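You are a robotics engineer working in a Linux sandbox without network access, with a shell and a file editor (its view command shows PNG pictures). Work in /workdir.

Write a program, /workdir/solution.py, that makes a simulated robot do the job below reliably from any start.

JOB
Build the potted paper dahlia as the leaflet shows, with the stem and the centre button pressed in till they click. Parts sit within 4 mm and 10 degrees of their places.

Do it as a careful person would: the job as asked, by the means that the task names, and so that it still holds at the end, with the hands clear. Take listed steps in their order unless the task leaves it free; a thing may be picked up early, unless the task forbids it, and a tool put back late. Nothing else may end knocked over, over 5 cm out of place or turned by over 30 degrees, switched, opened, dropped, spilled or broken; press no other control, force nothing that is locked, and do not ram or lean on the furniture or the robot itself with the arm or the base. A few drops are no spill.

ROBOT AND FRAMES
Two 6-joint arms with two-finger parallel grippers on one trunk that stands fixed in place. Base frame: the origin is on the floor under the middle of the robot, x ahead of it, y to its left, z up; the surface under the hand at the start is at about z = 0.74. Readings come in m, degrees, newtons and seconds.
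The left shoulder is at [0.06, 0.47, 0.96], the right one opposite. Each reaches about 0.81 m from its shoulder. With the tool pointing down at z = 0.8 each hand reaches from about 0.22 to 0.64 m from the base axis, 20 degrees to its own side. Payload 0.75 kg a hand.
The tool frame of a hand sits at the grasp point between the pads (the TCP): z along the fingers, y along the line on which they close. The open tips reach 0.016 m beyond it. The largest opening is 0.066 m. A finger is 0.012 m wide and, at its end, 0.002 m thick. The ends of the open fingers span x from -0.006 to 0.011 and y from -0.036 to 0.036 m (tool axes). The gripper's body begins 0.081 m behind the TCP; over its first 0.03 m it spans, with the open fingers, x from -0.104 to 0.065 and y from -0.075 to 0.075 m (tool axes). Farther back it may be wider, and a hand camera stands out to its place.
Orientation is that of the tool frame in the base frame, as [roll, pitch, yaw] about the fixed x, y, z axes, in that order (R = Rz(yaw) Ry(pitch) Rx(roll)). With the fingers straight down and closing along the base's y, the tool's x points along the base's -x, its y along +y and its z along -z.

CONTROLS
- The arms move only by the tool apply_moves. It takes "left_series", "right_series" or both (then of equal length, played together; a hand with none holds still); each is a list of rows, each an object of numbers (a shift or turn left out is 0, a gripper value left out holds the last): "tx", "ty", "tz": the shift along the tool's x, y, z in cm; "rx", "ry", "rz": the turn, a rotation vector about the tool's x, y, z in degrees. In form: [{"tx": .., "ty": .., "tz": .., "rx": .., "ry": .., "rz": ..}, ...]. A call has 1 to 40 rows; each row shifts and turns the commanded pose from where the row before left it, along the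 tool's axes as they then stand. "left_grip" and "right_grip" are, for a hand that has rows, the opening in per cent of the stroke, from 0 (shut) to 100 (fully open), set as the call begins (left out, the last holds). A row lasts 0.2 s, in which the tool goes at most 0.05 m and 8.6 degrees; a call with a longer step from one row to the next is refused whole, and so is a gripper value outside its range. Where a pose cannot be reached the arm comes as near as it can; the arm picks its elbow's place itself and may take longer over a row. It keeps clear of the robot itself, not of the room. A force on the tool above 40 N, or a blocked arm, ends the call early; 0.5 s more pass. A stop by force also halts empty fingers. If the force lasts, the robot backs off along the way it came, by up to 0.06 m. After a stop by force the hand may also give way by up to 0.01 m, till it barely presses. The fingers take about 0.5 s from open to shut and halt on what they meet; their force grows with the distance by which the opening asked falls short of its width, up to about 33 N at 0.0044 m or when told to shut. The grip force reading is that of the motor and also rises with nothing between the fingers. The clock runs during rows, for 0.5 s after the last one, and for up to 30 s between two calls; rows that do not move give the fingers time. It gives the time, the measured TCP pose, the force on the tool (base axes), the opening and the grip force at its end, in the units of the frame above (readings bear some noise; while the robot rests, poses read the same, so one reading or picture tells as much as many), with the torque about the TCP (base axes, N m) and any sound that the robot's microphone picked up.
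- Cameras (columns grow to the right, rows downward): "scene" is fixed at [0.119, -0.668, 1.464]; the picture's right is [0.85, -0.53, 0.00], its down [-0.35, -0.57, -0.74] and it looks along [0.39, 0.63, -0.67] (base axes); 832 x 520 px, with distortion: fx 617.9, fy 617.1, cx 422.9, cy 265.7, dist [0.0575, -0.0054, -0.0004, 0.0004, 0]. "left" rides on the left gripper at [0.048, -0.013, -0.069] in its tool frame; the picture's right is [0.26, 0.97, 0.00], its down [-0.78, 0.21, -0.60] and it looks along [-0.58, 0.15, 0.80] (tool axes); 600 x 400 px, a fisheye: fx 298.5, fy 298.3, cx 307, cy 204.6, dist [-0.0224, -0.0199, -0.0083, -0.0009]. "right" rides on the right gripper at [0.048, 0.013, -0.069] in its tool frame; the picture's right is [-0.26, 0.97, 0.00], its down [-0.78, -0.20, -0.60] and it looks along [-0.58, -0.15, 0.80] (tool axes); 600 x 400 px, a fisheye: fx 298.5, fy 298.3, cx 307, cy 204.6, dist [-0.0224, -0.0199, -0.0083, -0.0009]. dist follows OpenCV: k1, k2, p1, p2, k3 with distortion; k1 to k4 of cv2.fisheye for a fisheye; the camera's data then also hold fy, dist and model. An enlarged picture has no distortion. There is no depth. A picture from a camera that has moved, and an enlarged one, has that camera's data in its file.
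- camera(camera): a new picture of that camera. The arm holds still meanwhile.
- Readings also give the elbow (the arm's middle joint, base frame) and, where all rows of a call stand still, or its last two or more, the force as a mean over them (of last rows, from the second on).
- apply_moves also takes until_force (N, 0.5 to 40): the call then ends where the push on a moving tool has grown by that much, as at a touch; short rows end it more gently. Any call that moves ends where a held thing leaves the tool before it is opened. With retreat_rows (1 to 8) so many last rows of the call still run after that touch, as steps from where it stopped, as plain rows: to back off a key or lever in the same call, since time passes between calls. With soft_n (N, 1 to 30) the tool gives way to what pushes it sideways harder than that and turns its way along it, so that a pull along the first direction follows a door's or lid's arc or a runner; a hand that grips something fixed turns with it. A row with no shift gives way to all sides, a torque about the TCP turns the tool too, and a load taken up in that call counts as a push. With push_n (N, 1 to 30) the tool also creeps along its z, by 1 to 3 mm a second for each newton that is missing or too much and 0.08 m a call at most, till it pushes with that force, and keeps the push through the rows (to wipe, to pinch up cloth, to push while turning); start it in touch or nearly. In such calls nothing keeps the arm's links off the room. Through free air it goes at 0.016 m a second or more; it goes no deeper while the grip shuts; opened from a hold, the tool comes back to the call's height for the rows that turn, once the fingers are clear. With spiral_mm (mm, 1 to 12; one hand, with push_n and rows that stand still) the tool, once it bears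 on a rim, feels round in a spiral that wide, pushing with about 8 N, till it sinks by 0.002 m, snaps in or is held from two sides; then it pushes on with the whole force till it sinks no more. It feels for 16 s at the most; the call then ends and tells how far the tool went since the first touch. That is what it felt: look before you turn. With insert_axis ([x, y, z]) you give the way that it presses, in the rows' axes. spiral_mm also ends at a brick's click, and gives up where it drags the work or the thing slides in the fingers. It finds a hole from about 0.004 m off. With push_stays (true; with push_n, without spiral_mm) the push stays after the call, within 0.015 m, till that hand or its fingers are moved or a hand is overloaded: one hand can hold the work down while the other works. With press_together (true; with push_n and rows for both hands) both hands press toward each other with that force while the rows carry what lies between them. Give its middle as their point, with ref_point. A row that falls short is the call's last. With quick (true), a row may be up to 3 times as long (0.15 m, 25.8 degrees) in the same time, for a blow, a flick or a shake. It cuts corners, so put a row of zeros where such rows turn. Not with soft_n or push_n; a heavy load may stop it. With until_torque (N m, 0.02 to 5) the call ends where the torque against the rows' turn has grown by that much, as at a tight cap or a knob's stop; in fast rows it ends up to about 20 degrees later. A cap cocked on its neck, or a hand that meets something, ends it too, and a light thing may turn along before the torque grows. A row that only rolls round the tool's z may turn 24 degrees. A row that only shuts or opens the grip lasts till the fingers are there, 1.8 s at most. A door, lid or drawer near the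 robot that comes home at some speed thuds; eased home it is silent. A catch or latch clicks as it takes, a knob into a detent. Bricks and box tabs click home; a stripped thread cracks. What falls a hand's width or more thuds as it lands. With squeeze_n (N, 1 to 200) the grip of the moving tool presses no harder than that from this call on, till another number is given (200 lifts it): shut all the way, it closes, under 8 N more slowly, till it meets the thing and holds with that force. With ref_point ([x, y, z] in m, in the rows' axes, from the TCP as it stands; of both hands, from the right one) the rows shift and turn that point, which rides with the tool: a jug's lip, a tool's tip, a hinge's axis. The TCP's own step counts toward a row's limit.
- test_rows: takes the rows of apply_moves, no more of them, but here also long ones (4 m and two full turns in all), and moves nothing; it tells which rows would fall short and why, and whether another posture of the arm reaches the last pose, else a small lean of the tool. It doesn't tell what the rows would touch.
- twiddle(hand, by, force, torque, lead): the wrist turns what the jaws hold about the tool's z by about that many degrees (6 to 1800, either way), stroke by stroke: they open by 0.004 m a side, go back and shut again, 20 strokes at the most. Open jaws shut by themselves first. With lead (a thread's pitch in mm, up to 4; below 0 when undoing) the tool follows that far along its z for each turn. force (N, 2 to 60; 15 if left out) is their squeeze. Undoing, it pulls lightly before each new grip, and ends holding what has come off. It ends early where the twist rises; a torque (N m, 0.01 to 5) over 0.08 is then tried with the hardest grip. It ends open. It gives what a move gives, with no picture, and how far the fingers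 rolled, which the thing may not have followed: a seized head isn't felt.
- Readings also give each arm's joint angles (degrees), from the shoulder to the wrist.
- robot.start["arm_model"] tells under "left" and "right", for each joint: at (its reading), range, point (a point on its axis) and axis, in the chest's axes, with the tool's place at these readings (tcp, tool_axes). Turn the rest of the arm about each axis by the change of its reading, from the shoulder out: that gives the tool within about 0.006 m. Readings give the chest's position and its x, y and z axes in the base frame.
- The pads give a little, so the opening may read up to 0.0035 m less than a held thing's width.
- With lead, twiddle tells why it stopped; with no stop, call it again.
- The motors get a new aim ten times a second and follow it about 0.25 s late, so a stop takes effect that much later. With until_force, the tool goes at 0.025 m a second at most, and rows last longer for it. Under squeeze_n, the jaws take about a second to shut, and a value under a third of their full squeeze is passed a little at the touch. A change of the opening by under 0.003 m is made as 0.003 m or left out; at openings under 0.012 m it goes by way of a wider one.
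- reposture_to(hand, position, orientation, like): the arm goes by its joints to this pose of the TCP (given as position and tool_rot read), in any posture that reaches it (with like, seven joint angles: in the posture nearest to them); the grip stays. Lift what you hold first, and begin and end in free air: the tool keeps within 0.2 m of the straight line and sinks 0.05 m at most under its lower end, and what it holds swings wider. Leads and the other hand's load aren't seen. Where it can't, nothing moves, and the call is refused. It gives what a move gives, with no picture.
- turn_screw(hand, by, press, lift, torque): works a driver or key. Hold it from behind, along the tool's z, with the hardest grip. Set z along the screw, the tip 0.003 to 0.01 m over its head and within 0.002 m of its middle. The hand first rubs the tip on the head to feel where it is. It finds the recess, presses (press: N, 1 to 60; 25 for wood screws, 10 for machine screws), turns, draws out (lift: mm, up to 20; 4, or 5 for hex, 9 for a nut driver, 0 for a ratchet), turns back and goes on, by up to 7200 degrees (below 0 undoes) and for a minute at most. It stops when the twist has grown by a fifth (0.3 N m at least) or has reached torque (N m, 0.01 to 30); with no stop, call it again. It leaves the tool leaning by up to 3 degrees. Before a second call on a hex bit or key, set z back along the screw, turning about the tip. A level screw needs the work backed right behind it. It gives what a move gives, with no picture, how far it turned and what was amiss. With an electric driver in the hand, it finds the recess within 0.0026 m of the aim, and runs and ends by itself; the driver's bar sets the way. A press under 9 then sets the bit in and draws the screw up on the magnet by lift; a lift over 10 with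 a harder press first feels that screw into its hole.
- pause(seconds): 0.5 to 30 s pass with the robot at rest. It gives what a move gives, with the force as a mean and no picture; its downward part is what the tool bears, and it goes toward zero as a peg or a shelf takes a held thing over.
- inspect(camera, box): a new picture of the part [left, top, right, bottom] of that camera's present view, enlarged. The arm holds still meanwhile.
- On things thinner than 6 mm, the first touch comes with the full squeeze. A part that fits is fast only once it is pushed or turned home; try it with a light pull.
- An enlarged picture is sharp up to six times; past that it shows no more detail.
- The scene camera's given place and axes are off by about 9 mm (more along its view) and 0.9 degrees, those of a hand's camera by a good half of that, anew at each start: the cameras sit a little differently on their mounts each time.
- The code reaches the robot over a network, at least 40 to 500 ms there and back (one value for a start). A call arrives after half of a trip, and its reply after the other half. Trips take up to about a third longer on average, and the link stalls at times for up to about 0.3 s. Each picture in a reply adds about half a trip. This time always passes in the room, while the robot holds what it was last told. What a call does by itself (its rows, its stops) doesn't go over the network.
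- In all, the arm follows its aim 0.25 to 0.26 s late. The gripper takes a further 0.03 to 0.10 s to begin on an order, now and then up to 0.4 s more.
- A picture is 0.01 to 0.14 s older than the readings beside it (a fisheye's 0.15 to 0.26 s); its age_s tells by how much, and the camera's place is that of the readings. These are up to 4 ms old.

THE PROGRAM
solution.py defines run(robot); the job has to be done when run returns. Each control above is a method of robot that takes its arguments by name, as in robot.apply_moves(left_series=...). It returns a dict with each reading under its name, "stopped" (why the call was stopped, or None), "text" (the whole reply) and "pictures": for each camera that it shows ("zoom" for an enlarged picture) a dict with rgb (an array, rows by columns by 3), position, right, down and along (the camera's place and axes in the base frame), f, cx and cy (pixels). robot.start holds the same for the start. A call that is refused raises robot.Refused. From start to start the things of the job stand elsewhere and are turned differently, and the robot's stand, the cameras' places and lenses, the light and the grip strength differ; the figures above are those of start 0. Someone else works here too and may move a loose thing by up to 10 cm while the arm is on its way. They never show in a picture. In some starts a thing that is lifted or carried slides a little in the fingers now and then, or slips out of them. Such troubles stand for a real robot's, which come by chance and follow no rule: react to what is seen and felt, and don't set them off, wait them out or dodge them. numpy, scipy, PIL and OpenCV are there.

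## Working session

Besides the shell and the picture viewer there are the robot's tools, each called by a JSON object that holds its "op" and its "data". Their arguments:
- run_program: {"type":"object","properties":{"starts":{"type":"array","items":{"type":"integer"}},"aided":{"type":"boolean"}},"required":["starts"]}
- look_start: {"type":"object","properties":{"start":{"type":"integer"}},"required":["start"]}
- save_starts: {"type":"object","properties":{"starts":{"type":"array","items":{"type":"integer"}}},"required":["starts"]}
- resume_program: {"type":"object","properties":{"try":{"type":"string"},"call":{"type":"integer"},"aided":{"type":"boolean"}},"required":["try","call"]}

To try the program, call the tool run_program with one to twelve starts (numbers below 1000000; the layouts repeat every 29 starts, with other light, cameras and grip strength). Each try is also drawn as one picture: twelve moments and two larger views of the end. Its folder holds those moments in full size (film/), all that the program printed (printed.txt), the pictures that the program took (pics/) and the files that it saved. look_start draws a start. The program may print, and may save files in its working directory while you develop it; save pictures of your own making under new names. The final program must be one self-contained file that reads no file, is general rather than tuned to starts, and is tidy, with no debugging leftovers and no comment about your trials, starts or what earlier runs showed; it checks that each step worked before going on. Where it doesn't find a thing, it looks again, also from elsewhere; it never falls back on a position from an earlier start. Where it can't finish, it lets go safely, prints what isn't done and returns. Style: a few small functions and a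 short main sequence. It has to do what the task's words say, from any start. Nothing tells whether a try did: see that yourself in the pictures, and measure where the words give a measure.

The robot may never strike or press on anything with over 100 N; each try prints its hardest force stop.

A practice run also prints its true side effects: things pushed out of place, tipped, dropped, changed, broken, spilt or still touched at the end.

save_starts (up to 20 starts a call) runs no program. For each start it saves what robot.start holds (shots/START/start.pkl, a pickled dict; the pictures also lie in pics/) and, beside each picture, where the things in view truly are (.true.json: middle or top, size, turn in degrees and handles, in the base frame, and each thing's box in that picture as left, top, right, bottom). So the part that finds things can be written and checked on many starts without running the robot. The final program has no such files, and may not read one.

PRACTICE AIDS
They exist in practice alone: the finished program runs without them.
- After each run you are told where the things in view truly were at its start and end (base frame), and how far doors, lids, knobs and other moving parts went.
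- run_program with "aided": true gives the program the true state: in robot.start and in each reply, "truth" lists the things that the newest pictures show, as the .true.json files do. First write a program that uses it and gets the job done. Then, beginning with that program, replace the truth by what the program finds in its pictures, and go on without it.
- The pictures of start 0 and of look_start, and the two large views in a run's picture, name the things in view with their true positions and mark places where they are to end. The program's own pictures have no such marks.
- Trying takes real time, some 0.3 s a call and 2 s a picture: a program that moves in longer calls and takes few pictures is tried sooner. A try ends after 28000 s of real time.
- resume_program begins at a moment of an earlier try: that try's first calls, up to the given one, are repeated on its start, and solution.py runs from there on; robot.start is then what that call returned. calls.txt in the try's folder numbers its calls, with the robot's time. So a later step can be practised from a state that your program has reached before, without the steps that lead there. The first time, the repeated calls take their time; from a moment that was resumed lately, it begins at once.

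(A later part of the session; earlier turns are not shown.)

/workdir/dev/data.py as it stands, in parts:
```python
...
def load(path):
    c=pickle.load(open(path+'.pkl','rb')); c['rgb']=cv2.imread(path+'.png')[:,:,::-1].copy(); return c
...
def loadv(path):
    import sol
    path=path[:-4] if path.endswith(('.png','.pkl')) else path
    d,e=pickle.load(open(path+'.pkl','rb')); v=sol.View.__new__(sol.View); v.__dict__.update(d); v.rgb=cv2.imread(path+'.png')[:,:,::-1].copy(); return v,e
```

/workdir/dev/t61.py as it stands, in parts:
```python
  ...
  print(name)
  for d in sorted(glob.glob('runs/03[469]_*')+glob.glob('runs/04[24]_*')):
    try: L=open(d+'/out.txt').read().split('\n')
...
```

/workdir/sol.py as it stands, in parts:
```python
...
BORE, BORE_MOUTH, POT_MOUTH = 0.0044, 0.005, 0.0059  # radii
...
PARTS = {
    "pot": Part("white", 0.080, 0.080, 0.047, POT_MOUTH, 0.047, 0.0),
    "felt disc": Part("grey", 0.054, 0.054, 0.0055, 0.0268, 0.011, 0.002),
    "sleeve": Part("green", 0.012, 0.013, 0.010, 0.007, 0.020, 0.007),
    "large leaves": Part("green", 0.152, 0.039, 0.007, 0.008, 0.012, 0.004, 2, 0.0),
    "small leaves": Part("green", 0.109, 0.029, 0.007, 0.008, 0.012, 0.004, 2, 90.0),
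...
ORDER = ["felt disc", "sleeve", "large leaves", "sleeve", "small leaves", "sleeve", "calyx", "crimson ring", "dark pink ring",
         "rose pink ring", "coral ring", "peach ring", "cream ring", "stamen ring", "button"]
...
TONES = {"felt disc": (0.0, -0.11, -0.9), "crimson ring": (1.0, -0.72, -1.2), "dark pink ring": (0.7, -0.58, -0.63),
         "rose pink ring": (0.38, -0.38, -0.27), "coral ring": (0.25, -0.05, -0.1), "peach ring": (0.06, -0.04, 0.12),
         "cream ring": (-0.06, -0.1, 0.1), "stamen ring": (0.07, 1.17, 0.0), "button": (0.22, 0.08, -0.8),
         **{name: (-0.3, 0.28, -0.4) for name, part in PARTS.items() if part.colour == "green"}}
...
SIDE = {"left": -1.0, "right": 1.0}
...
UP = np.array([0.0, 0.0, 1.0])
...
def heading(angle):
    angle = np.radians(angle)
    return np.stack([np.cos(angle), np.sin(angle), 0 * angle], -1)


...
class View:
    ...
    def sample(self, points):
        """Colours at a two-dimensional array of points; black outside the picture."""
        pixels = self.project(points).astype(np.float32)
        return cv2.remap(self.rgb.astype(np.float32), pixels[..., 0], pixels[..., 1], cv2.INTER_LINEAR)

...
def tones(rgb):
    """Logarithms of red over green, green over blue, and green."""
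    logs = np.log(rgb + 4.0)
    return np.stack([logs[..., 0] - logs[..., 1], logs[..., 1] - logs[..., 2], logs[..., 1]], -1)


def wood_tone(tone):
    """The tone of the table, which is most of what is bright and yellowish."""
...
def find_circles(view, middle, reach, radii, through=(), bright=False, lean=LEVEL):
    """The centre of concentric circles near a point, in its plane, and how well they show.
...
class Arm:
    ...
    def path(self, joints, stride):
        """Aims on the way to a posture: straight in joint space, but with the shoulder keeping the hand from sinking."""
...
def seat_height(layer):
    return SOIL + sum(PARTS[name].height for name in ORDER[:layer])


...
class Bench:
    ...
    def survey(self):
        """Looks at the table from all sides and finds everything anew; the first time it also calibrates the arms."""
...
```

View /workdir/view/a.png

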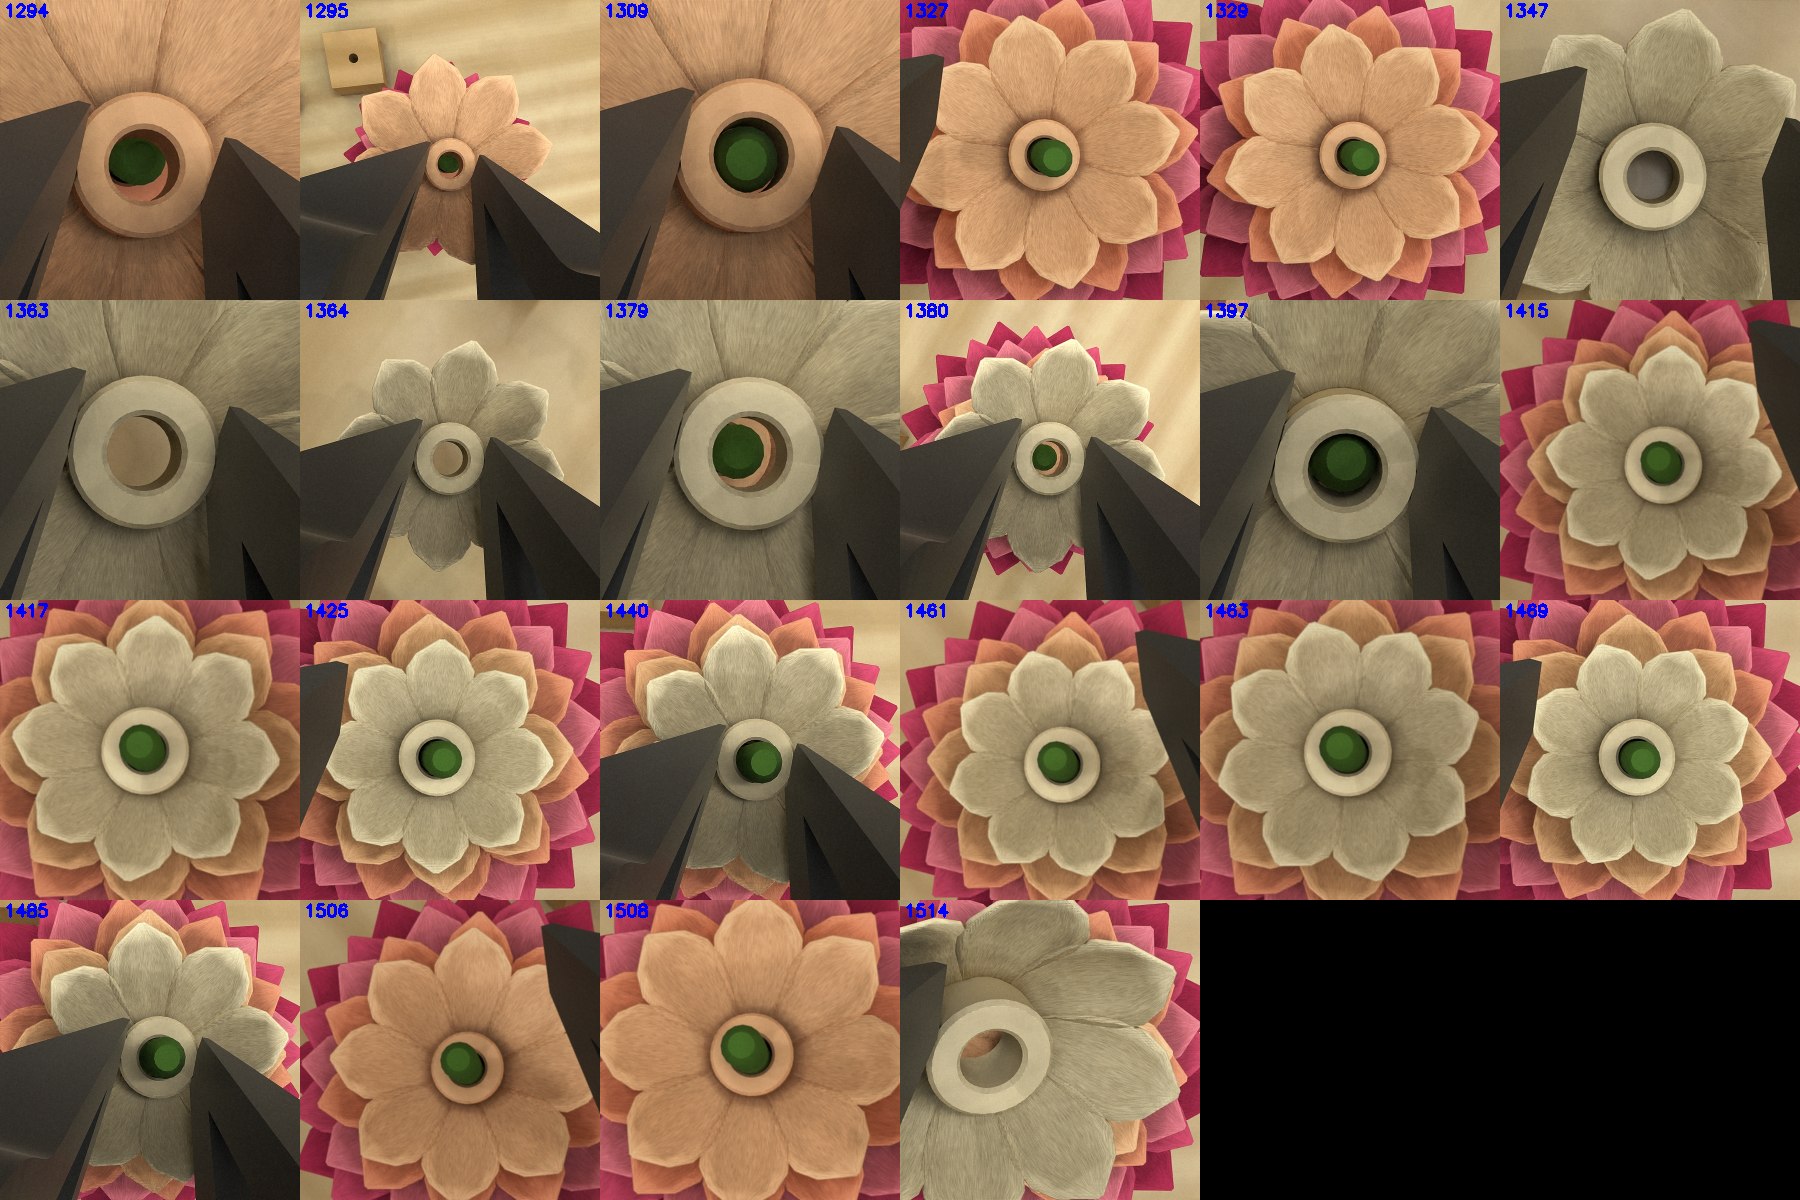

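```bash
cd /workdir; cat src/20_view.py; sed -n 1,60p dev/t57.py; cat dev/mksol.sh dev/ed.py
```

```text
# ---------------------------------------------------------------- pictures

class View:
    """A picture with its camera's lens and pose, and the pose of the hand that took it."""

    def __init__(self, picture, pose=None, hand=None):
        self.rgb, self.hand = picture["rgb"], hand
        left, _, right = np.linalg.svd(np.array([picture["right"], picture["down"], picture["along"]]).T)
        self.pose = frame(picture["position"], left @ right) if pose is None else pose
        self.focal = np.array([picture["f"], picture.get("fy", picture["f"])])
        self.middle = np.array([picture["cx"], picture["cy"]])
        self.fisheye = np.asarray(picture["dist"]) if picture.get("model") == "fisheye" else None

    @property
    def eye(self):
        return self.pose[:3, 3]

    def project(self, points):
        local = (np.asarray(points) - self.eye) @ self.pose[:3, :3]
        if self.fisheye is None:
            return local[..., :2] / np.maximum(local[..., 2:], 1e-6) * self.focal + self.middle
        radius = np.linalg.norm(local[..., :2], axis=-1, keepdims=True) + 1e-12
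        angle = np.minimum(np.arctan2(radius, local[..., 2:]), 1.2)
        return local[..., :2] / radius * self._bent(angle) * self.focal + self.middle

    def ray(self, pixels):
        flat = (np.asarray(pixels, float) - self.middle) / self.focal
        radius = np.linalg.norm(flat, axis=-1, keepdims=True) + 1e-12
        angle = np.arctan(radius) if self.fisheye is None else radius.copy()
        for _ in range(0 if self.fisheye is None else 12):
            angle += radius - self._bent(angle)
        return np.concatenate([flat / radius * np.sin(angle), np.cos(angle)], -1) @ self.pose[:3, :3].T

    def sample(self, points):
        """Colours at a two-dimensional array of points; black outside the picture."""
        pixels = self.project(points).astype(np.float32)
        return cv2.remap(self.rgb.astype(np.float32), pixels[..., 0], pixels[..., 1], cv2.INTER_LINEAR)

    def tone_at(self, points, blur=0.8):
        """Tones relative to the table's at a two-dimensional array of points."""
        return tones(cv2.GaussianBlur(self.sample(points), (0, 0), blur)) - wood_tone(tones(self.rgb[::3, ::3]))

    def _bent(self, angle):
        return angle * (1 + angle ** 2 * np.polyval(self.fisheye[::-1], angle ** 2))


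def plan_grid(middle, reach, step, lean=LEVEL):
    """A grid of points round the middle; if it is level, rows run along y and columns along x."""
    offsets = np.arange(-round(reach / step), round(reach / step) + 1) * step
    return middle + offsets[:, None] * lean[:, 0] + offsets[:, None, None] * lean[:, 1]


def tones(rgb):
    """Logarithms of red over green, green over blue, and green."""
    logs = np.log(rgb + 4.0)
    return np.stack([logs[..., 0] - logs[..., 1], logs[..., 1] - logs[..., 2], logs[..., 1]], -1)


def wood_tone(tone):
    """The tone of the table, which is most of what is bright and yellowish."""
    flat = tone.reshape(-1, 3)
    flat = flat[(flat[:, 0] > 0) & (flat[:, 0] < 0.4) & (flat[:, 1] > 0.17) & (flat[:, 1] < 0.65) & (flat[:, 2] > 4.1)]
    if len(flat) < 200:
        return np.array([0.18, 0.34, 5.15])
    return np.median(flat[flat[:, 2] > np.percentile(flat[:, 2], 85) - 0.6], axis=0)


# is the layer on top?  tone and geometry at the seat of the true top layer and of the next one
import sys,re; sys.path.insert(0,'/workdir/dev'); from data import *
import sol; from sol import *
np.set_printoptions(precision=2,suppress=True,linewidth=200)
for d in sorted(glob.glob('runs/03[3-9]_*')+glob.glob('runs/04[0-2]_*')):
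    try: L=open(d+'/out.txt').read().split('\n')
    except: continue
    fs=sorted(glob.glob(d+'/v/*survey.pkl'))
    S=[l for l in L if ' survey [' in l]; P=[l for l in L if ' parts lost' in l]
    if len(S)!=len(P) or len(fs)!=18*len(S): continue
    seen=set()
    for k,(s,p) in enumerate(zip(S,P)):
        n=int(re.search(r'built (\d+)',p).group(1))
        if n<1 or n in seen or n>14: continue
        seen.add(n)
        views=[loadv(f)[0] for f in fs[18*k:18*k+18]]
        pot=np.array([float(x) for x in s.split('[')[1].split(']')[0].split()])
        st=find_upright_stem(views,pot,0.16,[max(seat_height(n),STEM_TOP-0.06)+0.004,STEM_TOP-0.004]) if seat_height(n)<STEM_TOP-0.03 else None
        if st is not None: pot=st[1]
        else:
            try: pot=pickle.load(open(d+'/state_%d.pkl'%n,'rb'))[0]['pot']
            except: pass
        def score(m):
            top=np.r_[pot[:2],seat_height(m)]; part=PARTS[ORDER[m-1]]; vs=looking_down(views,top)
            if not vs: return np.nan,np.nan,np.nan,0
            return tone_misfit(views,top,ORDER[m-1]),tone_misfit(views,top,ORDER[m-2]),max(agreed_circles(vs,top+r*UP,(part.hub,),LEVEL)[1] for r in (-0.002,0,0.002)),len(vs)
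        print(d[5:],k,n,'%-14s'%ORDER[n-1],'top',np.array(score(n)),'next',np.array(score(n+1)),'below',np.array(score(n-1))[2] if n>1 else '',flush=True)
#!/bin/bash
cd /workdir; cat src/*.py > sol.py; printf '\ndef dbg(*a,**k): pass\ndbg_step=dbg_reply=dbg_view=dbg_views=dbg_state=dbg\n' >> sol.py
def sub(p,*pairs):
    s=open(p).read()
    for a,b in pairs:
        assert s.count(a)==1,(p,a,s.count(a))
        s=s.replace(a,b)
    open(p,'w').write(s)
def between(p,a,b,new):
    s=open(p).read(); i=s.index(a); j=s.index(b,i) if b else len(s); open(p,'w').write(s[:i]+new+s[j:])
```

```bash
cd /workdir; dev/mksol.sh; cat > dev/t62.py <<'E'
# is the top layer there? on 'seated' zooms: hub outline and tone, for the true top layer and for the (missing) next one
import sys,re; sys.path.insert(0,'/workdir/dev'); from data import *
import sol; from sol import *
np.set_printoptions(precision=2,suppress=True,linewidth=200)
R=[]
for d in sorted(glob.glob('runs/039_*')+glob.glob('runs/04[24]_*')):
    sv=[loadv(f)[0] for f in sorted(glob.glob(d+'/v/*survey.pkl'))[:18]]
    wood={f:np.median([wood_tone(tones(v.rgb[::3,::3])) for v in sv[9*i:9*i+9]],axis=0) for i,f in enumerate(SIDE)}
    cam={f:np.linalg.inv(sv[9*i].hand)@sv[9*i].pose for i,f in enumerate(SIDE)}
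    for f in sorted(glob.glob(d+'/v/*seated.pkl')):
        v,e=loadv(f); n=ORDER.index(e['name'])
        if n<6 or v.hand[2,3]<1.0: continue
        there=e['name'].split()[0] in e.get('T','')
        h=min(cam,key=lambda h:np.linalg.norm(cam[h]-np.linalg.inv(v.hand)@v.pose))
        def sc(m):
            top=np.r_[e['top'][:2],seat_height(m+1)]; part=PARTS[ORDER[m]]
            fits=[find_circles(v,top+r*UP,0.003,(part.hub,)) for r in (-0.003,-0.002,-0.001,0,0.001,0.002,0.003)]
            c=max(fits,key=lambda f:f[1])[0]
            ring=c+(part.hub+BORE_MOUTH)/2*heading(np.arange(0,360,15.0))[None]
            t=np.median(tones(v.sample(ring))[0],axis=0)-wood[h]
            mis=[np.linalg.norm((t-TONES[ORDER[k]])*(1,1,0.25)) for k in (m,m-1)]
            return [f[1] for f in fits],mis,t
        R.append((d[5:],f[-14:-11],n,there,sc(n),sc(n+1)))
pickle.dump(R,open('/tmp/t62.pkl','wb'))
for n in range(6,13):
    r=[x for x in R if x[2]==n and x[3]]
    P=lambda a:np.percentile(a,[0,5,50,95,100])
    print(ORDER[n],len(r),'outline own',P([max(x[4][0][1:6]) for x in r]),'next',P([max(x[5][0][1:6]) for x in r]))
    print('      tone own-below',P([x[4][1][0]-x[4][1][1] for x in r]),'next',P([x[5][1][0]-x[5][1][1] for x in r]))
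print([(x[0],x[1],x[2],np.round(max(x[4][0][1:6]),2),np.round(x[4][1][0]-x[4][1][1],2)) for x in R if not x[3]][:40])
E
time python dev/t62.py
```

```text
calyx 37 outline own [2.04 2.05 2.14 2.44 2.77] next [1.25 1.3  1.45 1.62 1.72]
      tone own-below [0. 0. 0. 0. 0.] next [1.61 1.62 1.63 1.63 1.64]
crimson ring 36 outline own [1.64 1.76 1.94 2.31 2.48] next [1.2  1.28 1.54 1.84 2.06]
      tone own-below [-1.65 -1.65 -1.65 -1.64 -1.63] next [0.34 0.35 0.36 0.36 0.36]
dark pink ring 39 outline own [1.65 1.75 2.09 2.42 2.48] next [1.14 1.25 1.51 1.66 1.71]
      tone own-below [-0.2  -0.14 -0.08 -0.02  0.02] next [0.37 0.37 0.38 0.38 0.38]
rose pink ring 39 outline own [1.98 2.14 2.37 2.53 2.61] next [1.35 1.4  1.5  1.66 1.76]
      tone own-below [-0.39 -0.3  -0.22 -0.18 -0.18] next [0.28 0.3  0.31 0.33 0.33]
coral ring 37 outline own [1.92 2.11 2.5  2.59 2.61] next [1.28 1.33 1.46 1.64 1.66]
      tone own-below [-0.36 -0.35 -0.31 -0.28 -0.26] next [-0.12  0.16  0.18  0.19  0.19]
peach ring 36 outline own [2.38 2.4  2.48 2.55 2.58] next [1.38 1.41 1.5  1.61 1.63]
      tone own-below [-0.2  -0.17 -0.07 -0.03 -0.02] next [-0.    0.11  0.13  0.13  0.13]
cream ring 42 outline own [2.22 2.24 2.46 2.54 2.57] next [0.42 0.48 0.54 0.58 0.58]
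      tone own-below [-0.13 -0.12 -0.11 -0.09 -0.08] next [1.09 1.11 1.15 1.2  1.2 ]
[('039_start97', '126', 12, np.float32(1.53), np.float64(0.12)), ('039_start97', '128', 12, np.float32(1.58), np.float64(0.12)), ('039_start97', '130', 12, np.float32(1.54), np.float64(0.12)), ('039_start97', '132', 12, np.float32(1.55), np.float64(0.12)), ('039_start97', '134', 12, np.float32(1.57), np.float64(0.12)), ('042_start117', '136', 12, np.float32(1.47), np.float64(0.13)), ('042_start117', '138', 12, np.float32(1.46), np.float64(0.12)), ('042_start117', '140', 12, np.float32(1.45), np.float64(0.13)), ('042_start117', '142', 12, np.float32(1.46), np.float64(0.13)), ('042_start117', '144', 12, np.float32(1.45), np.float64(0.13)), ('042_start117', '164', 12, np.float32(1.47), np.float64(0.13)), ('042_start117', '166', 12, np.float32(1.43), np.float64(0.13)), ('042_start117', '168', 12, np.float32(1.43), np.float64(0.13)), ('042_start117', '170', 12, np.float32(1.42), np.float64(0.13)), ('042_start117', '172', 12, np.float32(1.49), np.float64(0.12)), ('042_start117', '192', 12, np.float32(1.47), np.float64(0.13)), ('042_start117', '194', 12, np.float32(1.42), np.float64(0.13)), ('042_start117', '196', 12, np.float32(1.42), np.float64(0.13)), ('042_start117', '198', 12, np.float32(1.4), np.float64(0.13)), ('042_start117', '200', 12, np.float32(1.44), np.float64(0.13)), ('042_start117', '220', 12, np.float32(1.52), np.float64(0.13)), ('042_start117', '222', 12, np.float32(1.45), np.float64(0.13)), ('042_start117', '224', 12, np.float32(1.44), np.float64(0.13)), ('042_start117', '226', 12, np.float32(1.46), np.float64(0.13)), ('042_start117', '228', 12, np.float32(1.43), np.float64(0.13)), ('042_start117', '248', 12, np.float32(1.48), np.float64(0.13)), ('042_start117', '250', 12, np.float32(1.43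), np.float64(0.13)), ('042_start117', '252', 12, np.float32(1.39), np.float64(0.13)), ('042_start117', '254', 12, np.float32(1.42), np.float64(0.13)), ('042_start117', '256', 12, np.float32(1.42), np.float64(0.13)), ('042_start117', '276', 12, np.float32(1.48), np.float64(0.13)), ('042_start117', '278', 12, np.float32(1.47), np.float64(0.13)), ('042_start117', '280', 12, np.float32(1.44), np.float64(0.13)), ('042_start117', '282', 12, np.float32(1.45), np.float64(0.13)), ('042_start117', '284', 12, np.float32(1.44), np.float64(0.13))]
real	1m36.316s
user	1m34.003s
sys	0m0.785s
```

```bash
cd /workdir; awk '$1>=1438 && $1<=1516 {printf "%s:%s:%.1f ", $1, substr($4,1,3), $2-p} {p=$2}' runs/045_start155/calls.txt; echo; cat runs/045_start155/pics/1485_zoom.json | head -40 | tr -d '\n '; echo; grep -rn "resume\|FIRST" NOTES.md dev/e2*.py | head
```

```text
1438:app:3.1 1439:rep:1.0 1440:app:4.2 1441:rep:1.0 1442:app:3.1 1443:ins:0.3 1444:app:1.4 1445:ins:0.3 1446:app:5.0 1447:rep:1.0 1448:app:3.1 1449:rep:1.0 1450:app:2.0 1451:ins:0.3 1452:rep:1.1 1453:rep:0.9 1454:app:3.3 1455:rep:0.9 1456:app:1.4 1457:app:8.2 1458:rep:1.0 1459:cam:0.2 1460:app:2.1 1461:rep:0.9 1462:cam:0.3 1463:app:2.3 1464:rep:0.9 1465:cam:0.3 1466:app:2.2 1467:rep:1.1 1468:cam:0.2 1469:app:8.2 1470:rep:0.9 1471:cam:0.3 1472:app:2.3 1473:rep:0.9 1474:cam:0.3 1475:app:2.4 1476:rep:1.0 1477:cam:0.3 1478:app:2.1 1479:rep:1.0 1480:cam:0.2 1481:app:2.3 1482:rep:1.0 1483:cam:0.3 1484:app:1.8 1485:rep:1.0 1486:app:1.1 1487:app:2.8 1488:rep:1.0 1489:cam:0.2 1490:app:2.1 1491:rep:1.1 1492:cam:0.2 1493:app:2.2 1494:rep:1.0 1495:cam:0.2 1496:app:2.4 1497:rep:0.9 1498:cam:0.2 1499:app:8.2 1500:rep:1.0 1501:cam:0.2 1502:app:2.3 1503:rep:0.9 1504:cam:0.3 1505:app:2.3 1506:rep:1.0 1507:cam:0.2 1508:app:2.1 1509:rep:1.0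 1510:cam:0.2 1511:app:2.3 1512:rep:1.0 1513:cam:0.2 1514:app:1.9 1515:rep:1.0 1516:app:16.4 
{"position":[0.4912,0.0677,1.0588],"right":[-0.0335,-0.9904,0.1344],"down":[-0.9942,0.0468,0.0962],"along":[-0.1015,-0.1304,-0.9862],"f":834.7,"cx":322.0,"cy":416.6,"age_s":0.22}
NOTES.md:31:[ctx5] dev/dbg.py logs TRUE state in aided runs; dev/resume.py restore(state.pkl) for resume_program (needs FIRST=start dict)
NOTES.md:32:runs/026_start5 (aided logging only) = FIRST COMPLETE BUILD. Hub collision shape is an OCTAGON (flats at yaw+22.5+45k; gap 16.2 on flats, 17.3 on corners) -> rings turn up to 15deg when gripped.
```

```bash
cd /workdir; awk '$1>=1396 && $1<=1446 {printf "%s:%s:%.1f ", $1, substr($4,1,3), $2-p} {p=$2}' runs/045_start155/calls.txt; echo; sed -n 1422p runs/045_start155/calls.txt; for n in 1397 1425 1440 1469 1485 1514; do cat runs/045_start155/pics/${n}_zoom.json | tr -d '\n ' | cut -c1-170; echo; done; cat src/10_geometry.py | head -100
```

```text
1396:app:4.2 1397:rep:0.9 1398:app:3.1 1399:ins:0.2 1400:app:1.7 1401:ins:0.2 1402:app:5.0 1403:rep:1.0 1404:app:3.2 1405:rep:1.0 1406:app:1.3 1407:ins:0.3 1408:app:1.3 1409:rep:1.0 1410:app:1.9 1411:app:1.6 1412:app:1.4 1413:app:1.3 1414:app:1.5 1415:app:1.3 1416:app:1.9 1417:app:1.9 1418:app:1.3 1419:app:1.5 1420:app:2.0 1421:app:1.4 1422:ins:0.3 1423:app:1.1 1424:app:1.1 1425:app:1.0 1426:app:1.0 1427:app:1.0 1428:app:1.0 1429:app:1.3 1430:app:1.3 1431:app:1.4 1432:app:2.4 1433:app:1.2 1434:app:1.0 1435:app:1.0 1436:app:1.3 1437:app:1.2 1438:app:3.1 1439:rep:1.0 1440:app:4.2 1441:rep:1.0 1442:app:3.1 1443:ins:0.3 1444:app:1.4 1445:ins:0.3 1446:app:5.0 
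1422 1886.6 s inspect
{"position":[0.5014,0.0617,1.0721],"right":[-0.8395,-0.5367,0.0847],"down":[-0.5261,0.842,0.1197],"along":[-0.1355,0.0559,-0.9892],"f":1541.3,"cx":308.1,"cy":475.1,"age_s

{"position":[0.4934,0.0664,1.1283],"right":[-0.023,-0.9901,0.1381],"down":[-0.9946,0.0366,0.0966],"along":[-0.1007,-0.1352,-0.9857],"f":1397.4,"cx":393.9,"cy":472.5,"age_

{"position":[0.4912,0.0677,1.0589],"right":[-0.0316,-0.9916,0.1253],"down":[-0.9936,0.0448,0.1032],"along":[-0.108,-0.1213,-0.9867],"f":825.5,"cx":313.5,"cy":427.2,"age_s

{"position":[0.4937,0.0673,1.1286],"right":[-0.0238,-0.9903,0.1365],"down":[-0.9949,0.0368,0.0938],"along":[-0.098,-0.1335,-0.9862],"f":1400.4,"cx":379.1,"cy":467.6,"age_

{"position":[0.4912,0.0677,1.0588],"right":[-0.0335,-0.9904,0.1344],"down":[-0.9942,0.0468,0.0962],"along":[-0.1015,-0.1304,-0.9862],"f":834.7,"cx":322.0,"cy":416.6,"age_

{"position":[0.4923,0.0662,1.129],"right":[-0.0288,-0.9899,0.1384],"down":[-0.995,0.0416,0.0908],"along":[-0.0957,-0.1351,-0.9862],"f":1409.7,"cx":392.2,"cy":476.3,"age_s

# ---------------------------------------------------------------- geometry

SIDE = {"left": -1.0, "right": 1.0}
UPPER_ARM, ELBOW_OFFSET, FOREARM, HAND = 0.3, 0.06, 0.2996, 0.1997
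JOINT_LOW = np.array([-175, -104, 14, -175, 2, -175])
JOINT_HIGH = np.array([175, 71, 178, 175, 126, 175])
SLACK = np.array([5, 1.7, 10, 45, 14, 4])  # what a plan leaves free of these ranges
UP = np.array([0.0, 0.0, 1.0])
LEVEL = np.eye(3)


def frame(position=(0, 0, 0), rotation=None):
    pose = np.eye(4)
    pose[:3, 3] = position
    if rotation is not None:
        pose[:3, :3] = rotation
    return pose


def turn(vector):
    return Rotation.from_rotvec(vector, degrees=True).as_matrix()


def turn_of(rotation):
    return Rotation.from_matrix(rotation).as_rotvec(degrees=True)


def about_y(angle):
    c, s = np.cos(np.radians(angle)), np.sin(np.radians(angle))
    return np.array([[c, 0, s], [0, 1, 0], [-s, 0, c]])


def about_z(angle):
    c, s = np.cos(np.radians(angle)), np.sin(np.radians(angle))
    return np.array([[c, -s, 0], [s, c, 0], [0, 0, 1]])


def apply(pose, points):
    return np.asarray(points) @ pose[:3, :3].T + pose[:3, 3]


def raised(pose, height):
    return frame(height * UP) @ pose


def unit(vector):
    return vector / np.linalg.norm(vector, axis=-1, keepdims=True)


def bearing(vector):
    return np.degrees(np.arctan2(vector[1], vector[0]))


def heading(angle):
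    angle = np.radians(angle)
    return np.stack([np.cos(angle), np.sin(angle), 0 * angle], -1)


def wrap(angle, period=360.0):
    return (angle + period / 2) % period - period / 2


def apart(a, b):
    """Distance in plan view."""
    return np.linalg.norm(np.atleast_1d(a)[..., :2] - np.atleast_1d(b)[..., :2], axis=-1)


def hand_rotation(azimuth, tilt):
    """Fingers lean from straight down toward the azimuth and close level; the camera is on top."""
    return about_z(azimuth) @ about_y(180 - tilt) @ about_z(180)


def shoulder(hand):
    return np.array([0.06, -0.47 * SIDE[hand], 0.96])


def forward(hand, q):
    """Tool pose and elbow position of the nominal arm."""
    side = SIDE[hand]
    upper = about_z(side * q[0]) @ about_y(q[1])
    elbow = shoulder(hand) + upper @ (ELBOW_OFFSET, 0, UPPER_ARM)
    fore = upper @ about_y(q[2])
    tool = fore @ about_z(side * q[3]) @ about_y(q[4]) @ about_z(side * q[5])
    return frame(elbow + fore[:, 2] * FOREARM + tool[:, 2] * HAND, tool), elbow


def inverse(hand, pose):
    """Joint angles of the nominal arm for a tool pose; the elbow is straight if that is too far."""
    side = SIDE[hand]
    wrist = pose[:3, 3] - pose[:3, 2] * HAND - shoulder(hand)
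    upper, skew = np.hypot(UPPER_ARM, ELBOW_OFFSET), np.arctan2(ELBOW_OFFSET, UPPER_ARM)
    cosine = np.clip((wrist @ wrist - upper ** 2 - FOREARM ** 2) / (2 * upper * FOREARM), -1, 1)
    bend = np.arccos(cosine)
    lean = np.arctan2(np.hypot(*wrist[:2]), wrist[2]) - np.arctan2(FOREARM * np.sin(bend), upper + FOREARM * cosine)
    m = (about_z(bearing(wrist)) @ about_y(np.degrees(lean + bend))).T @ pose[:3, :3]
    return np.array([side * bearing(wrist), np.degrees(lean - skew), np.degrees(bend + skew), side * bearing(m[:, 2]),
                     np.degrees(np.arccos(np.clip(m[2, 2], -1, 1))), side * bearing((-m[2, 0], m[2, 1]))])
```

```bash
cd /workdir; cat > dev/e30.py <<'E'
import numpy as np
from scipy.spatial.transform import Rotation
def run(robot):
    last = [robot.start]
    def move(dz=0.0, grip=None):
        R = Rotation.from_euler('xyz', last[0]['left_tool_rot'], degrees=True).as_matrix()
        t = 100 * R.T @ np.array([0, 0, dz])
        kw = {} if grip is None else {'left_grip': min(100, grip / 0.066 * 100)}
        last[0] = r = robot.apply_moves(left_series=[dict(tx=t[0], ty=t[1], tz=t[2])] + [{'tx': 0}] * (grip is not None), **kw)
        print('move', dz, grip, np.round(r['left_position'], 4), r['left_finger_gap'], r['left_ft_force'], r['stopped'], r.get('heard'))
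    def look():
        r = robot.inspect(camera='left', box=[220, 130, 420, 330])
        t = r.get('truth'); t = t['things'] if isinstance(t, dict) else t
        print('   ', [(x['name'][:5], x['centre'], x.get('yaw'), x.get('tilt')) for x in t or [] if x['name'][:5] in ('cream', 'peach', 'flowe', 'weigh')])
    print(np.round(robot.start['left_position'], 4), robot.start['left_finger_gap'])
    look()
    for step in STEPS:
        move(*step)
        look()
STEPS = [(0, 0.0225), (0.005,), (0.004,), (0.004,), (0, 0.066), (0.01,), (0.04,)]
E
cp dev/e30.py solution.py
cat > dev/t63.py <<'E'
# height of the top hub by its outline, on 'seated' zooms
import sys,re; sys.path.insert(0,'/workdir/dev'); from data import *
import sol; from sol import *
np.set_printoptions(precision=2,suppress=True,linewidth=200)
R=[]; rises=np.arange(-0.016,0.0171,0.001)
for d in sorted(glob.glob('runs/036_*')+glob.glob('runs/039_*')+glob.glob('runs/04[24]_*')):
    for f in sorted(glob.glob(d+'/v/*seated.pkl')):
        v,e=loadv(f); n=ORDER.index(e['name'])
        if n<6 or v.hand[2,3]<1.0: continue
        there=e['name'].split()[0] in e.get('T','')
        top=np.r_[e['top'][:2],seat_height(n+1)]
        R.append((d[5:],f[-14:-11],n,there,np.array([find_circles(v,top+r*UP,0.003,(0.009,))[1] for r in rises])))
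pickle.dump((rises,R),open('/tmp/t63.pkl','wb'))
E
nohup python dev/t63.py > /tmp/t63.log 2>&1 &
```

```text
(no output)
```

{"op": "resume_program", "data": {"try": "045_start155", "call": 1431, "aided": true}}

```text
start 155: the program ran to its end; ended at 1909 s after 15 calls; force stops 0; side effects: none; picture: runs/046_start155/film.png
truly, at the start (base frame, m): weighted clay pot middle [0.494, 0.061, 0.765], turned -91.0 degrees; felt soil disc middle [0.401, 0.107, 0.745], turned -165.0 degrees; stem sleeve middle [0.292, 0.024, 0.75], turned 104.0 degrees; large leaf pair middle [0.647, 0.253, 0.746], turned 106.0 degrees; stem sleeve middle [0.377, -0.041, 0.75], turned 92.0 degrees; small leaf pair middle [0.464, -0.171, 0.746], turned -98.0 degrees; stem sleeve middle [0.331, 0.033, 0.75], turned -142.0 degrees; star calyx middle [0.394, 0.196, 0.746], turned 6.0 degrees; crimson petal ring middle [0.374, 0.312, 0.745], turned -91.0 degrees; dark pink petal ring middle [0.575, -0.193, 0.746], turned -71.0 degrees; rose pink petal ring middle [0.365, -0.165, 0.748], turned -68.0 degrees; coral petal ring middle [0.512, 0.235, 0.749], turned 143.0 degrees; peach petal ring middle [0.443, -0.049, 0.749], turned 93.0 degrees; cream petal ring middle [0.594, 0.049, 0.749], turned -82.0 degrees; stamen ring middle [0.325, -0.268, 0.745], turned 81.0 degrees; flower stem middle [0.618, 0.13, 0.858], turned -3.0 degrees
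truly, at the end (base frame, m): weighted clay pot middle [0.494, 0.061, 0.765], turned -91.0 degrees; felt soil disc middle [0.495, 0.061, 0.795], turned 180.0 degrees; stem sleeve middle [0.495, 0.061, 0.874], turned 144.0 degrees; large leaf pair middle [0.494, 0.061, 0.827], turned 135.0 degrees; stem sleeve middle [0.495, 0.061, 0.811], turned 98.0 degrees; small leaf pair middle [0.494, 0.06, 0.858], turned -135.0 degrees; stem sleeve middle [0.495, 0.061, 0.843], turned -108.0 degrees; star calyx middle [0.497, 0.062, 0.89], turned 27.0 degrees; crimson petal ring middle [0.494, 0.061, 0.901], turned -77.0 degrees; dark pink petal ring middle [0.494, 0.061, 0.912], turned -93.0 degrees; rose pink petal ring middle [0.494, 0.061, 0.924], turned -84.0 degrees; coral petal ring middle [0.494, 0.061, 0.935], turned 150.0 degrees; peach petal ring middle [0.494, 0.061, 0.945], turned 87.0 degrees; cream petal ring middle [0.495, 0.061, 0.955], turned -21.0 degrees; stamen ring middle [0.325, -0.268, 0.745], turned 81.0 degrees; flower stem middle [0.494, 0.061, 0.866], turned 1.0 degrees
[0.485  0.0533 0.9686] 0.0161
    [('weigh', [0.495, 0.061, 0.765], -91.0, 0), ('peach', [0.496, 0.06, 0.945], 90.0, 0), ('cream', [0.496, 0.06, 0.955], -21.0, 0), ('flowe', [0.495, 0.06, 0.867], 1.0, 0)]
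move 0 0.0225 [0.4859 0.0536 0.9704] 0.0222 [-0.4, 0.0, 0.9] None None
    [('weigh', [0.494, 0.061, 0.765], -91.0, 0), ('peach', [0.495, 0.061, 0.946], 90.0, 0), ('cream', [0.494, 0.061, 0.956], -21.0, 0), ('flowe', [0.494, 0.061, 0.866], 1.0, 0)]
move 0.005 None [0.4849 0.0547 0.9692] 0.0219 [-1.3, 2.2, 2.5] None None
    [('weigh', [0.494, 0.061, 0.765], -91.0, 0), ('peach', [0.494, 0.061, 0.945], 90.0, 1), ('cream', [0.493, 0.061, 0.955], -21.0, 1), ('flowe', [0.494, 0.061, 0.866], 1.0, 0)]
move 0.004 None [0.4843 0.0554 0.9693] 0.0219 [-1.4, 1.3, 1.5] None None
    [('weigh', [0.494, 0.061, 0.765], -91.0, 0), ('peach', [0.493, 0.062, 0.946], 90.0, 1), ('cream', [0.492, 0.062, 0.956], -21.0, 1), ('flowe', [0.493, 0.061, 0.867], 1.0, 1)]
move 0.004 None [0.4831 0.0561 0.9713] 0.0222 [-3.5, 4.8, -0.4] None None
    [('weigh', [0.494, 0.061, 0.765], -91.0, 0), ('peach', [0.494, 0.061, 0.945], 90.0, 0), ('cream', [0.494, 0.061, 0.956], -20.0, 4), ('flowe', [0.494, 0.061, 0.866], 1.0, 0)]
move 0 0.066 [0.4835 0.0546 0.9741] 0.0655 [0.7, -0.2, 1.9] None None
    [('weigh', [0.494, 0.061, 0.765], -91.0, 0), ('peach', [0.494, 0.061, 0.945], 87.0, 0), ('cream', [0.495, 0.061, 0.955], -21.0, 0), ('flowe', [0.494, 0.061, 0.866], 1.0, 0)]
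move 0.01 None [0.4825 0.0555 0.9772] 0.0655 [-2.1, 4.2, -1.8] None None
    [('weigh', [0.494, 0.061, 0.765], -91.0, 0), ('peach', [0.494, 0.061, 0.945], 87.0, 0), ('cream', [0.495, 0.061, 0.955], -21.0, 0), ('flowe', [0.494, 0.061, 0.866], 1.0, 0)]
move 0.04 None [0.4825 0.0552 1.0173] 0.0655 [-3.3, 2.8, -1.8] None None
    [('weigh', [0.494, 0.061, 0.765], -91.0, 0), ('peach', [0.494, 0.061, 0.945], 87.0, 0), ('cream', [0.495, 0.061, 0.955], -21.0, 0), ('flowe', [0.494, 0.061, 0.866], 1.0, 0)]
```

```bash
cd /workdir; sed -i 's/^STEPS = .*/STEPS = [(0, 0.0225), (0.016,), (0.006,), (0.006,), (0.01,), (0.04,)]/' dev/e30.py; cp dev/e30.py solution.py; python - <<'E'
import pickle,numpy as np
np.set_printoptions(precision=2,suppress=True,linewidth=200)
rises,R=pickle.load(open('/tmp/t63.pkl','rb'))
P=lambda a:np.percentile(a,[0,5,50,95,100])
for n in range(6,13):
    r=np.array([x[4] for x in R if x[2]==n and x[3]])
    own=r[:,abs(rises)<0.0035].max(1); below=r[:,abs(rises+0.01)<0.0035].max(1); above=r[:,abs(rises-0.01)<0.0035].max(1)
    print(n,len(r),'argmax',P(rises[r.argmax(1)]*1000),'own-below',P(own-below),'above-own',P(above-own))
print([(x[0],round(rises[x[4].argmax()]*1000)) for x in R if not x[3]][:12])
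E
```

```text
6 55 argmax [-3.  -1.3  0.   2.   2. ] own-below [0.29 0.41 0.62 0.79 1.06] above-own [-0.92 -0.8  -0.63 -0.52 -0.43]
7 46 argmax [-2. -1.  1.  3.  4.] own-below [0.21 0.23 0.45 0.7  0.76] above-own [-0.81 -0.56 -0.39 -0.2  -0.15]
8 49 argmax [-3. -1.  1.  2.  3.] own-below [0.17 0.38 0.48 0.64 0.72] above-own [-0.95 -0.86 -0.5  -0.31 -0.2 ]
9 52 argmax [-3. -1.  0.  2.  2.] own-below [0.27 0.4  0.61 0.79 0.85] above-own [-1.1  -1.03 -0.85 -0.4  -0.34]
10 49 argmax [-2. -1.  0.  1.  2.] own-below [0.36 0.47 0.66 0.83 0.88] above-own [-1.24 -1.18 -0.92 -0.52 -0.44]
11 50 argmax [-3. -2. -1.  1.  1.] own-below [0.4  0.49 0.71 0.83 0.88] above-own [-1.08 -1.02 -0.91 -0.8  -0.78]
12 56 argmax [-3. -3. -1.  1.  2.] own-below [0.41 0.44 0.7  0.95 0.97] above-own [-1.09 -0.98 -0.85 -0.68 -0.5 ]
[('039_start97', -10), ('039_start97', -9), ('039_start97', -9), ('039_start97', -9), ('039_start97', -9), ('042_start117', -11), ('042_start117', -11), ('042_start117', -12), ('042_start117', -11), ('042_start117', -12), ('042_start117', -12), ('042_start117', -11)]
```

{"op": "resume_program", "data": {"try": "045_start155", "call": 1431, "aided": true}}

```text
start 155: the program ran to its end; ended at 1907 s after 13 calls; force stops 0; side effects: none; picture: runs/047_start155/film.png
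truly, at the start (base frame, m): weighted clay pot middle [0.494, 0.061, 0.765], turned -91.0 degrees; felt soil disc middle [0.401, 0.107, 0.745], turned -165.0 degrees; stem sleeve middle [0.292, 0.024, 0.75], turned 104.0 degrees; large leaf pair middle [0.647, 0.253, 0.746], turned 106.0 degrees; stem sleeve middle [0.377, -0.041, 0.75], turned 92.0 degrees; small leaf pair middle [0.464, -0.171, 0.746], turned -98.0 degrees; stem sleeve middle [0.331, 0.033, 0.75], turned -142.0 degrees; star calyx middle [0.394, 0.196, 0.746], turned 6.0 degrees; crimson petal ring middle [0.374, 0.312, 0.745], turned -91.0 degrees; dark pink petal ring middle [0.575, -0.193, 0.746], turned -71.0 degrees; rose pink petal ring middle [0.365, -0.165, 0.748], turned -68.0 degrees; coral petal ring middle [0.512, 0.235, 0.749], turned 143.0 degrees; peach petal ring middle [0.443, -0.049, 0.749], turned 93.0 degrees; cream petal ring middle [0.594, 0.049, 0.749], turned -82.0 degrees; stamen ring middle [0.325, -0.268, 0.745], turned 81.0 degrees; flower stem middle [0.618, 0.13, 0.858], turned -3.0 degrees
truly, at the end (base frame, m): weighted clay pot middle [0.494, 0.061, 0.765], turned -91.0 degrees; felt soil disc middle [0.495, 0.061, 0.795], turned 180.0 degrees; stem sleeve middle [0.495, 0.06, 0.874], turned 144.0 degrees; large leaf pair middle [0.494, 0.061, 0.827], turned 135.0 degrees; stem sleeve middle [0.495, 0.061, 0.811], turned 98.0 degrees; small leaf pair middle [0.495, 0.06, 0.858], turned -135.0 degrees; stem sleeve middle [0.495, 0.061, 0.843], turned -108.0 degrees; crimson petal ring middle [0.494, 0.061, 0.901], turned -77.0 degrees; dark pink petal ring middle [0.494, 0.061, 0.912], turned -93.0 degrees; rose pink petal ring middle [0.494, 0.061, 0.924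], turned -83.0 degrees; coral petal ring middle [0.494, 0.061, 0.935], turned 150.0 degrees; peach petal ring middle [0.495, 0.061, 0.945], turned 90.0 degrees; cream petal ring middle [0.494, 0.061, 0.955], turned -20.0 degrees; stamen ring middle [0.325, -0.268, 0.745], turned 81.0 degrees; flower stem middle [0.494, 0.061, 0.866], turned 1.0 degrees; centre button middle [0.535, 0.329, 0.749], turned -49.0 degrees
[0.485  0.0533 0.9686] 0.0161
    [('weigh', [0.495, 0.061, 0.765], -91.0, 0), ('peach', [0.496, 0.06, 0.945], 90.0, 0), ('cream', [0.496, 0.06, 0.955], -21.0, 0), ('flowe', [0.495, 0.06, 0.867], 1.0, 0)]
move 0 0.0225 [0.4859 0.0536 0.9704] 0.0222 [-0.4, 0.0, 0.9] None None
    [('weigh', [0.494, 0.061, 0.765], -91.0, 0), ('peach', [0.495, 0.061, 0.946], 90.0, 0), ('cream', [0.494, 0.061, 0.956], -21.0, 0), ('flowe', [0.494, 0.061, 0.866], 1.0, 0)]
move 0.016 None [0.4824 0.0555 0.9735] 0.0222 [-3.8, 4.9, -1.4] None None
    [('weigh', [0.494, 0.061, 0.765], -91.0, 0), ('peach', [0.495, 0.061, 0.945], 90.0, 0), ('cream', [0.494, 0.061, 0.955], -20.0, 0), ('flowe', [0.494, 0.061, 0.866], 1.0, 0)]
move 0.006 None [0.4823 0.0555 0.978 ] 0.0222 [-3.3, 4.0, -1.9] None None
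    [('weigh', [0.494, 0.061, 0.765], -91.0, 0), ('peach', [0.495, 0.061, 0.945], 90.0, 0), ('cream', [0.494, 0.061, 0.955], -20.0, 0), ('flowe', [0.494, 0.061, 0.866], 1.0, 0)]
move 0.006 None [0.4827 0.0555 0.9828] 0.0222 [-3.0, 3.9, -1.3] None None
    [('weigh', [0.494, 0.061, 0.765], -91.0, 0), ('peach', [0.495, 0.061, 0.945], 90.0, 0), ('cream', [0.494, 0.061, 0.955], -20.0, 0), ('flowe', [0.494, 0.061, 0.866], 1.0, 0)]
move 0.01 None [0.4832 0.0548 0.9937] 0.0222 [-3.9, 4.2, -2.2] None None
    [('weigh', [0.494, 0.061, 0.765], -91.0, 0), ('peach', [0.495, 0.061, 0.945], 90.0, 0), ('cream', [0.494, 0.061, 0.955], -20.0, 0), ('flowe', [0.494, 0.061, 0.866], 1.0, 0)]
move 0.04 None [0.4824 0.0554 1.0376] 0.0222 [-5.0, 6.4, -1.1] None None
    [('weigh', [0.494, 0.061, 0.765], -91.0, 0), ('peach', [0.495, 0.061, 0.945], 90.0, 0), ('cream', [0.494, 0.061, 0.955], -20.0, 0), ('flowe', [0.494, 0.061, 0.866], 1.0, 0)]
```

```bash
cd /workdir; sed -i 's/^STEPS = .*/STEPS = [(0, 0.066), (0.006,), (0.01,), (0.04,)]/' dev/e30.py; cp dev/e30.py solution.py
```

```text
(no output)
```

{"op": "resume_program", "data": {"try": "045_start155", "call": 1434, "aided": true}}

```text
start 155: the program ran to its end; ended at 1912 s after 9 calls; force stops 0; side effects: dh ring is still touched; picture: runs/048_start155/film.png
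truly, at the start (base frame, m): weighted clay pot middle [0.494, 0.061, 0.765], turned -91.0 degrees; felt soil disc middle [0.401, 0.107, 0.745], turned -165.0 degrees; stem sleeve middle [0.292, 0.024, 0.75], turned 104.0 degrees; large leaf pair middle [0.647, 0.253, 0.746], turned 106.0 degrees; stem sleeve middle [0.377, -0.041, 0.75], turned 92.0 degrees; small leaf pair middle [0.464, -0.171, 0.746], turned -98.0 degrees; stem sleeve middle [0.331, 0.033, 0.75], turned -142.0 degrees; star calyx middle [0.394, 0.196, 0.746], turned 6.0 degrees; crimson petal ring middle [0.374, 0.312, 0.745], turned -91.0 degrees; dark pink petal ring middle [0.575, -0.193, 0.746], turned -71.0 degrees; rose pink petal ring middle [0.365, -0.165, 0.748], turned -68.0 degrees; coral petal ring middle [0.512, 0.235, 0.749], turned 143.0 degrees; peach petal ring middle [0.443, -0.049, 0.749], turned 93.0 degrees; cream petal ring middle [0.594, 0.049, 0.749], turned -82.0 degrees; stamen ring middle [0.325, -0.268, 0.745], turned 81.0 degrees; flower stem middle [0.618, 0.13, 0.858], turned -3.0 degrees
truly, at the end (base frame, m): weighted clay pot middle [0.502, 0.071, 0.765], turned -96.0 degrees; felt soil disc middle [0.503, 0.071, 0.795], turned 175.0 degrees; stem sleeve middle [0.502, 0.071, 0.874], turned 139.0 degrees; large leaf pair middle [0.502, 0.071, 0.827], turned 130.0 degrees; stem sleeve middle [0.502, 0.071, 0.811], turned 94.0 degrees; small leaf pair middle [0.502, 0.071, 0.858], turned -140.0 degrees; stem sleeve middle [0.503, 0.071, 0.843], turned -113.0 degrees; crimson petal ring middle [0.502, 0.071, 0.901], turned -80.0 degrees; dark pink petal ring middle [0.502, 0.071, 0.912], turned -95.0 degrees; rose pink petal ring middle [0.502, 0.071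, 0.924], turned -86.0 degrees; coral petal ring middle [0.502, 0.071, 0.935], turned 146.0 degrees; peach petal ring middle [0.502, 0.071, 0.945], turned 83.0 degrees; cream petal ring middle [0.493, 0.062, 1.023], turned -28.0 degrees; stamen ring middle [0.325, -0.268, 0.745], turned 81.0 degrees; flower stem middle [0.502, 0.071, 0.866], turned -4.0 degrees; centre button middle [0.535, 0.329, 0.749], turned -49.0 degrees
[0.4856 0.0538 0.9768] 0.0213
    [('weigh', [0.494, 0.061, 0.765], -91.0, 0), ('peach', [0.495, 0.061, 0.946], 89.0, 0), ('cream', [0.494, 0.06, 0.964], -26.0, 5), ('flowe', [0.494, 0.061, 0.866], 1.0, 0)]
move 0 0.066 [0.4829 0.0516 0.979 ] 0.0253 [-0.8, 0.3, -3.6] None None
    [('weigh', [0.494, 0.061, 0.765], -90.0, 1), ('peach', [0.492, 0.06, 0.946], 90.0, 1), ('cream', [0.491, 0.059, 0.965], -27.0, 10), ('flowe', [0.493, 0.06, 0.867], 2.0, 1)]
move 0.006 None [0.4834 0.0524 0.9842] 0.0253 [-1.3, 1.9, -4.1] None None
    [('weigh', [0.501, 0.071, 0.767], -93.0, 3), ('peach', [0.494, 0.063, 0.947], 87.0, 3), ('cream', [0.493, 0.061, 0.97], -27.0, 10), ('flowe', [0.497, 0.066, 0.868], -1.0, 3)]
move 0.01 None [0.4853 0.0538 0.992 ] 0.0255 [0.1, 0.4, -2.8] None None
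    [('weigh', [0.502, 0.071, 0.767], -96.0, 3), ('peach', [0.496, 0.064, 0.947], 84.0, 3), ('cream', [0.493, 0.062, 0.978], -28.0, 11), ('flowe', [0.498, 0.067, 0.868], -4.0, 3)]
move 0.04 None [0.4852 0.0543 1.0365] 0.0256 [-0.9, 1.3, -1.0] None None
    [('weigh', [0.502, 0.071, 0.765], -96.0, 0), ('peach', [0.502, 0.071, 0.945], 83.0, 0), ('cream', [0.493, 0.062, 1.023], -28.0, 11), ('flowe', [0.502, 0.071, 0.866], -4.0, 0)]
```

```bash
cd /workdir; sed -i 's/^STEPS = .*/STEPS = [(0, 0.0), (0, 0.0225), (0.006,), (0.01,), (0.04,)]/' dev/e30.py; cp dev/e30.py solution.py
```

```text
(no output)
```

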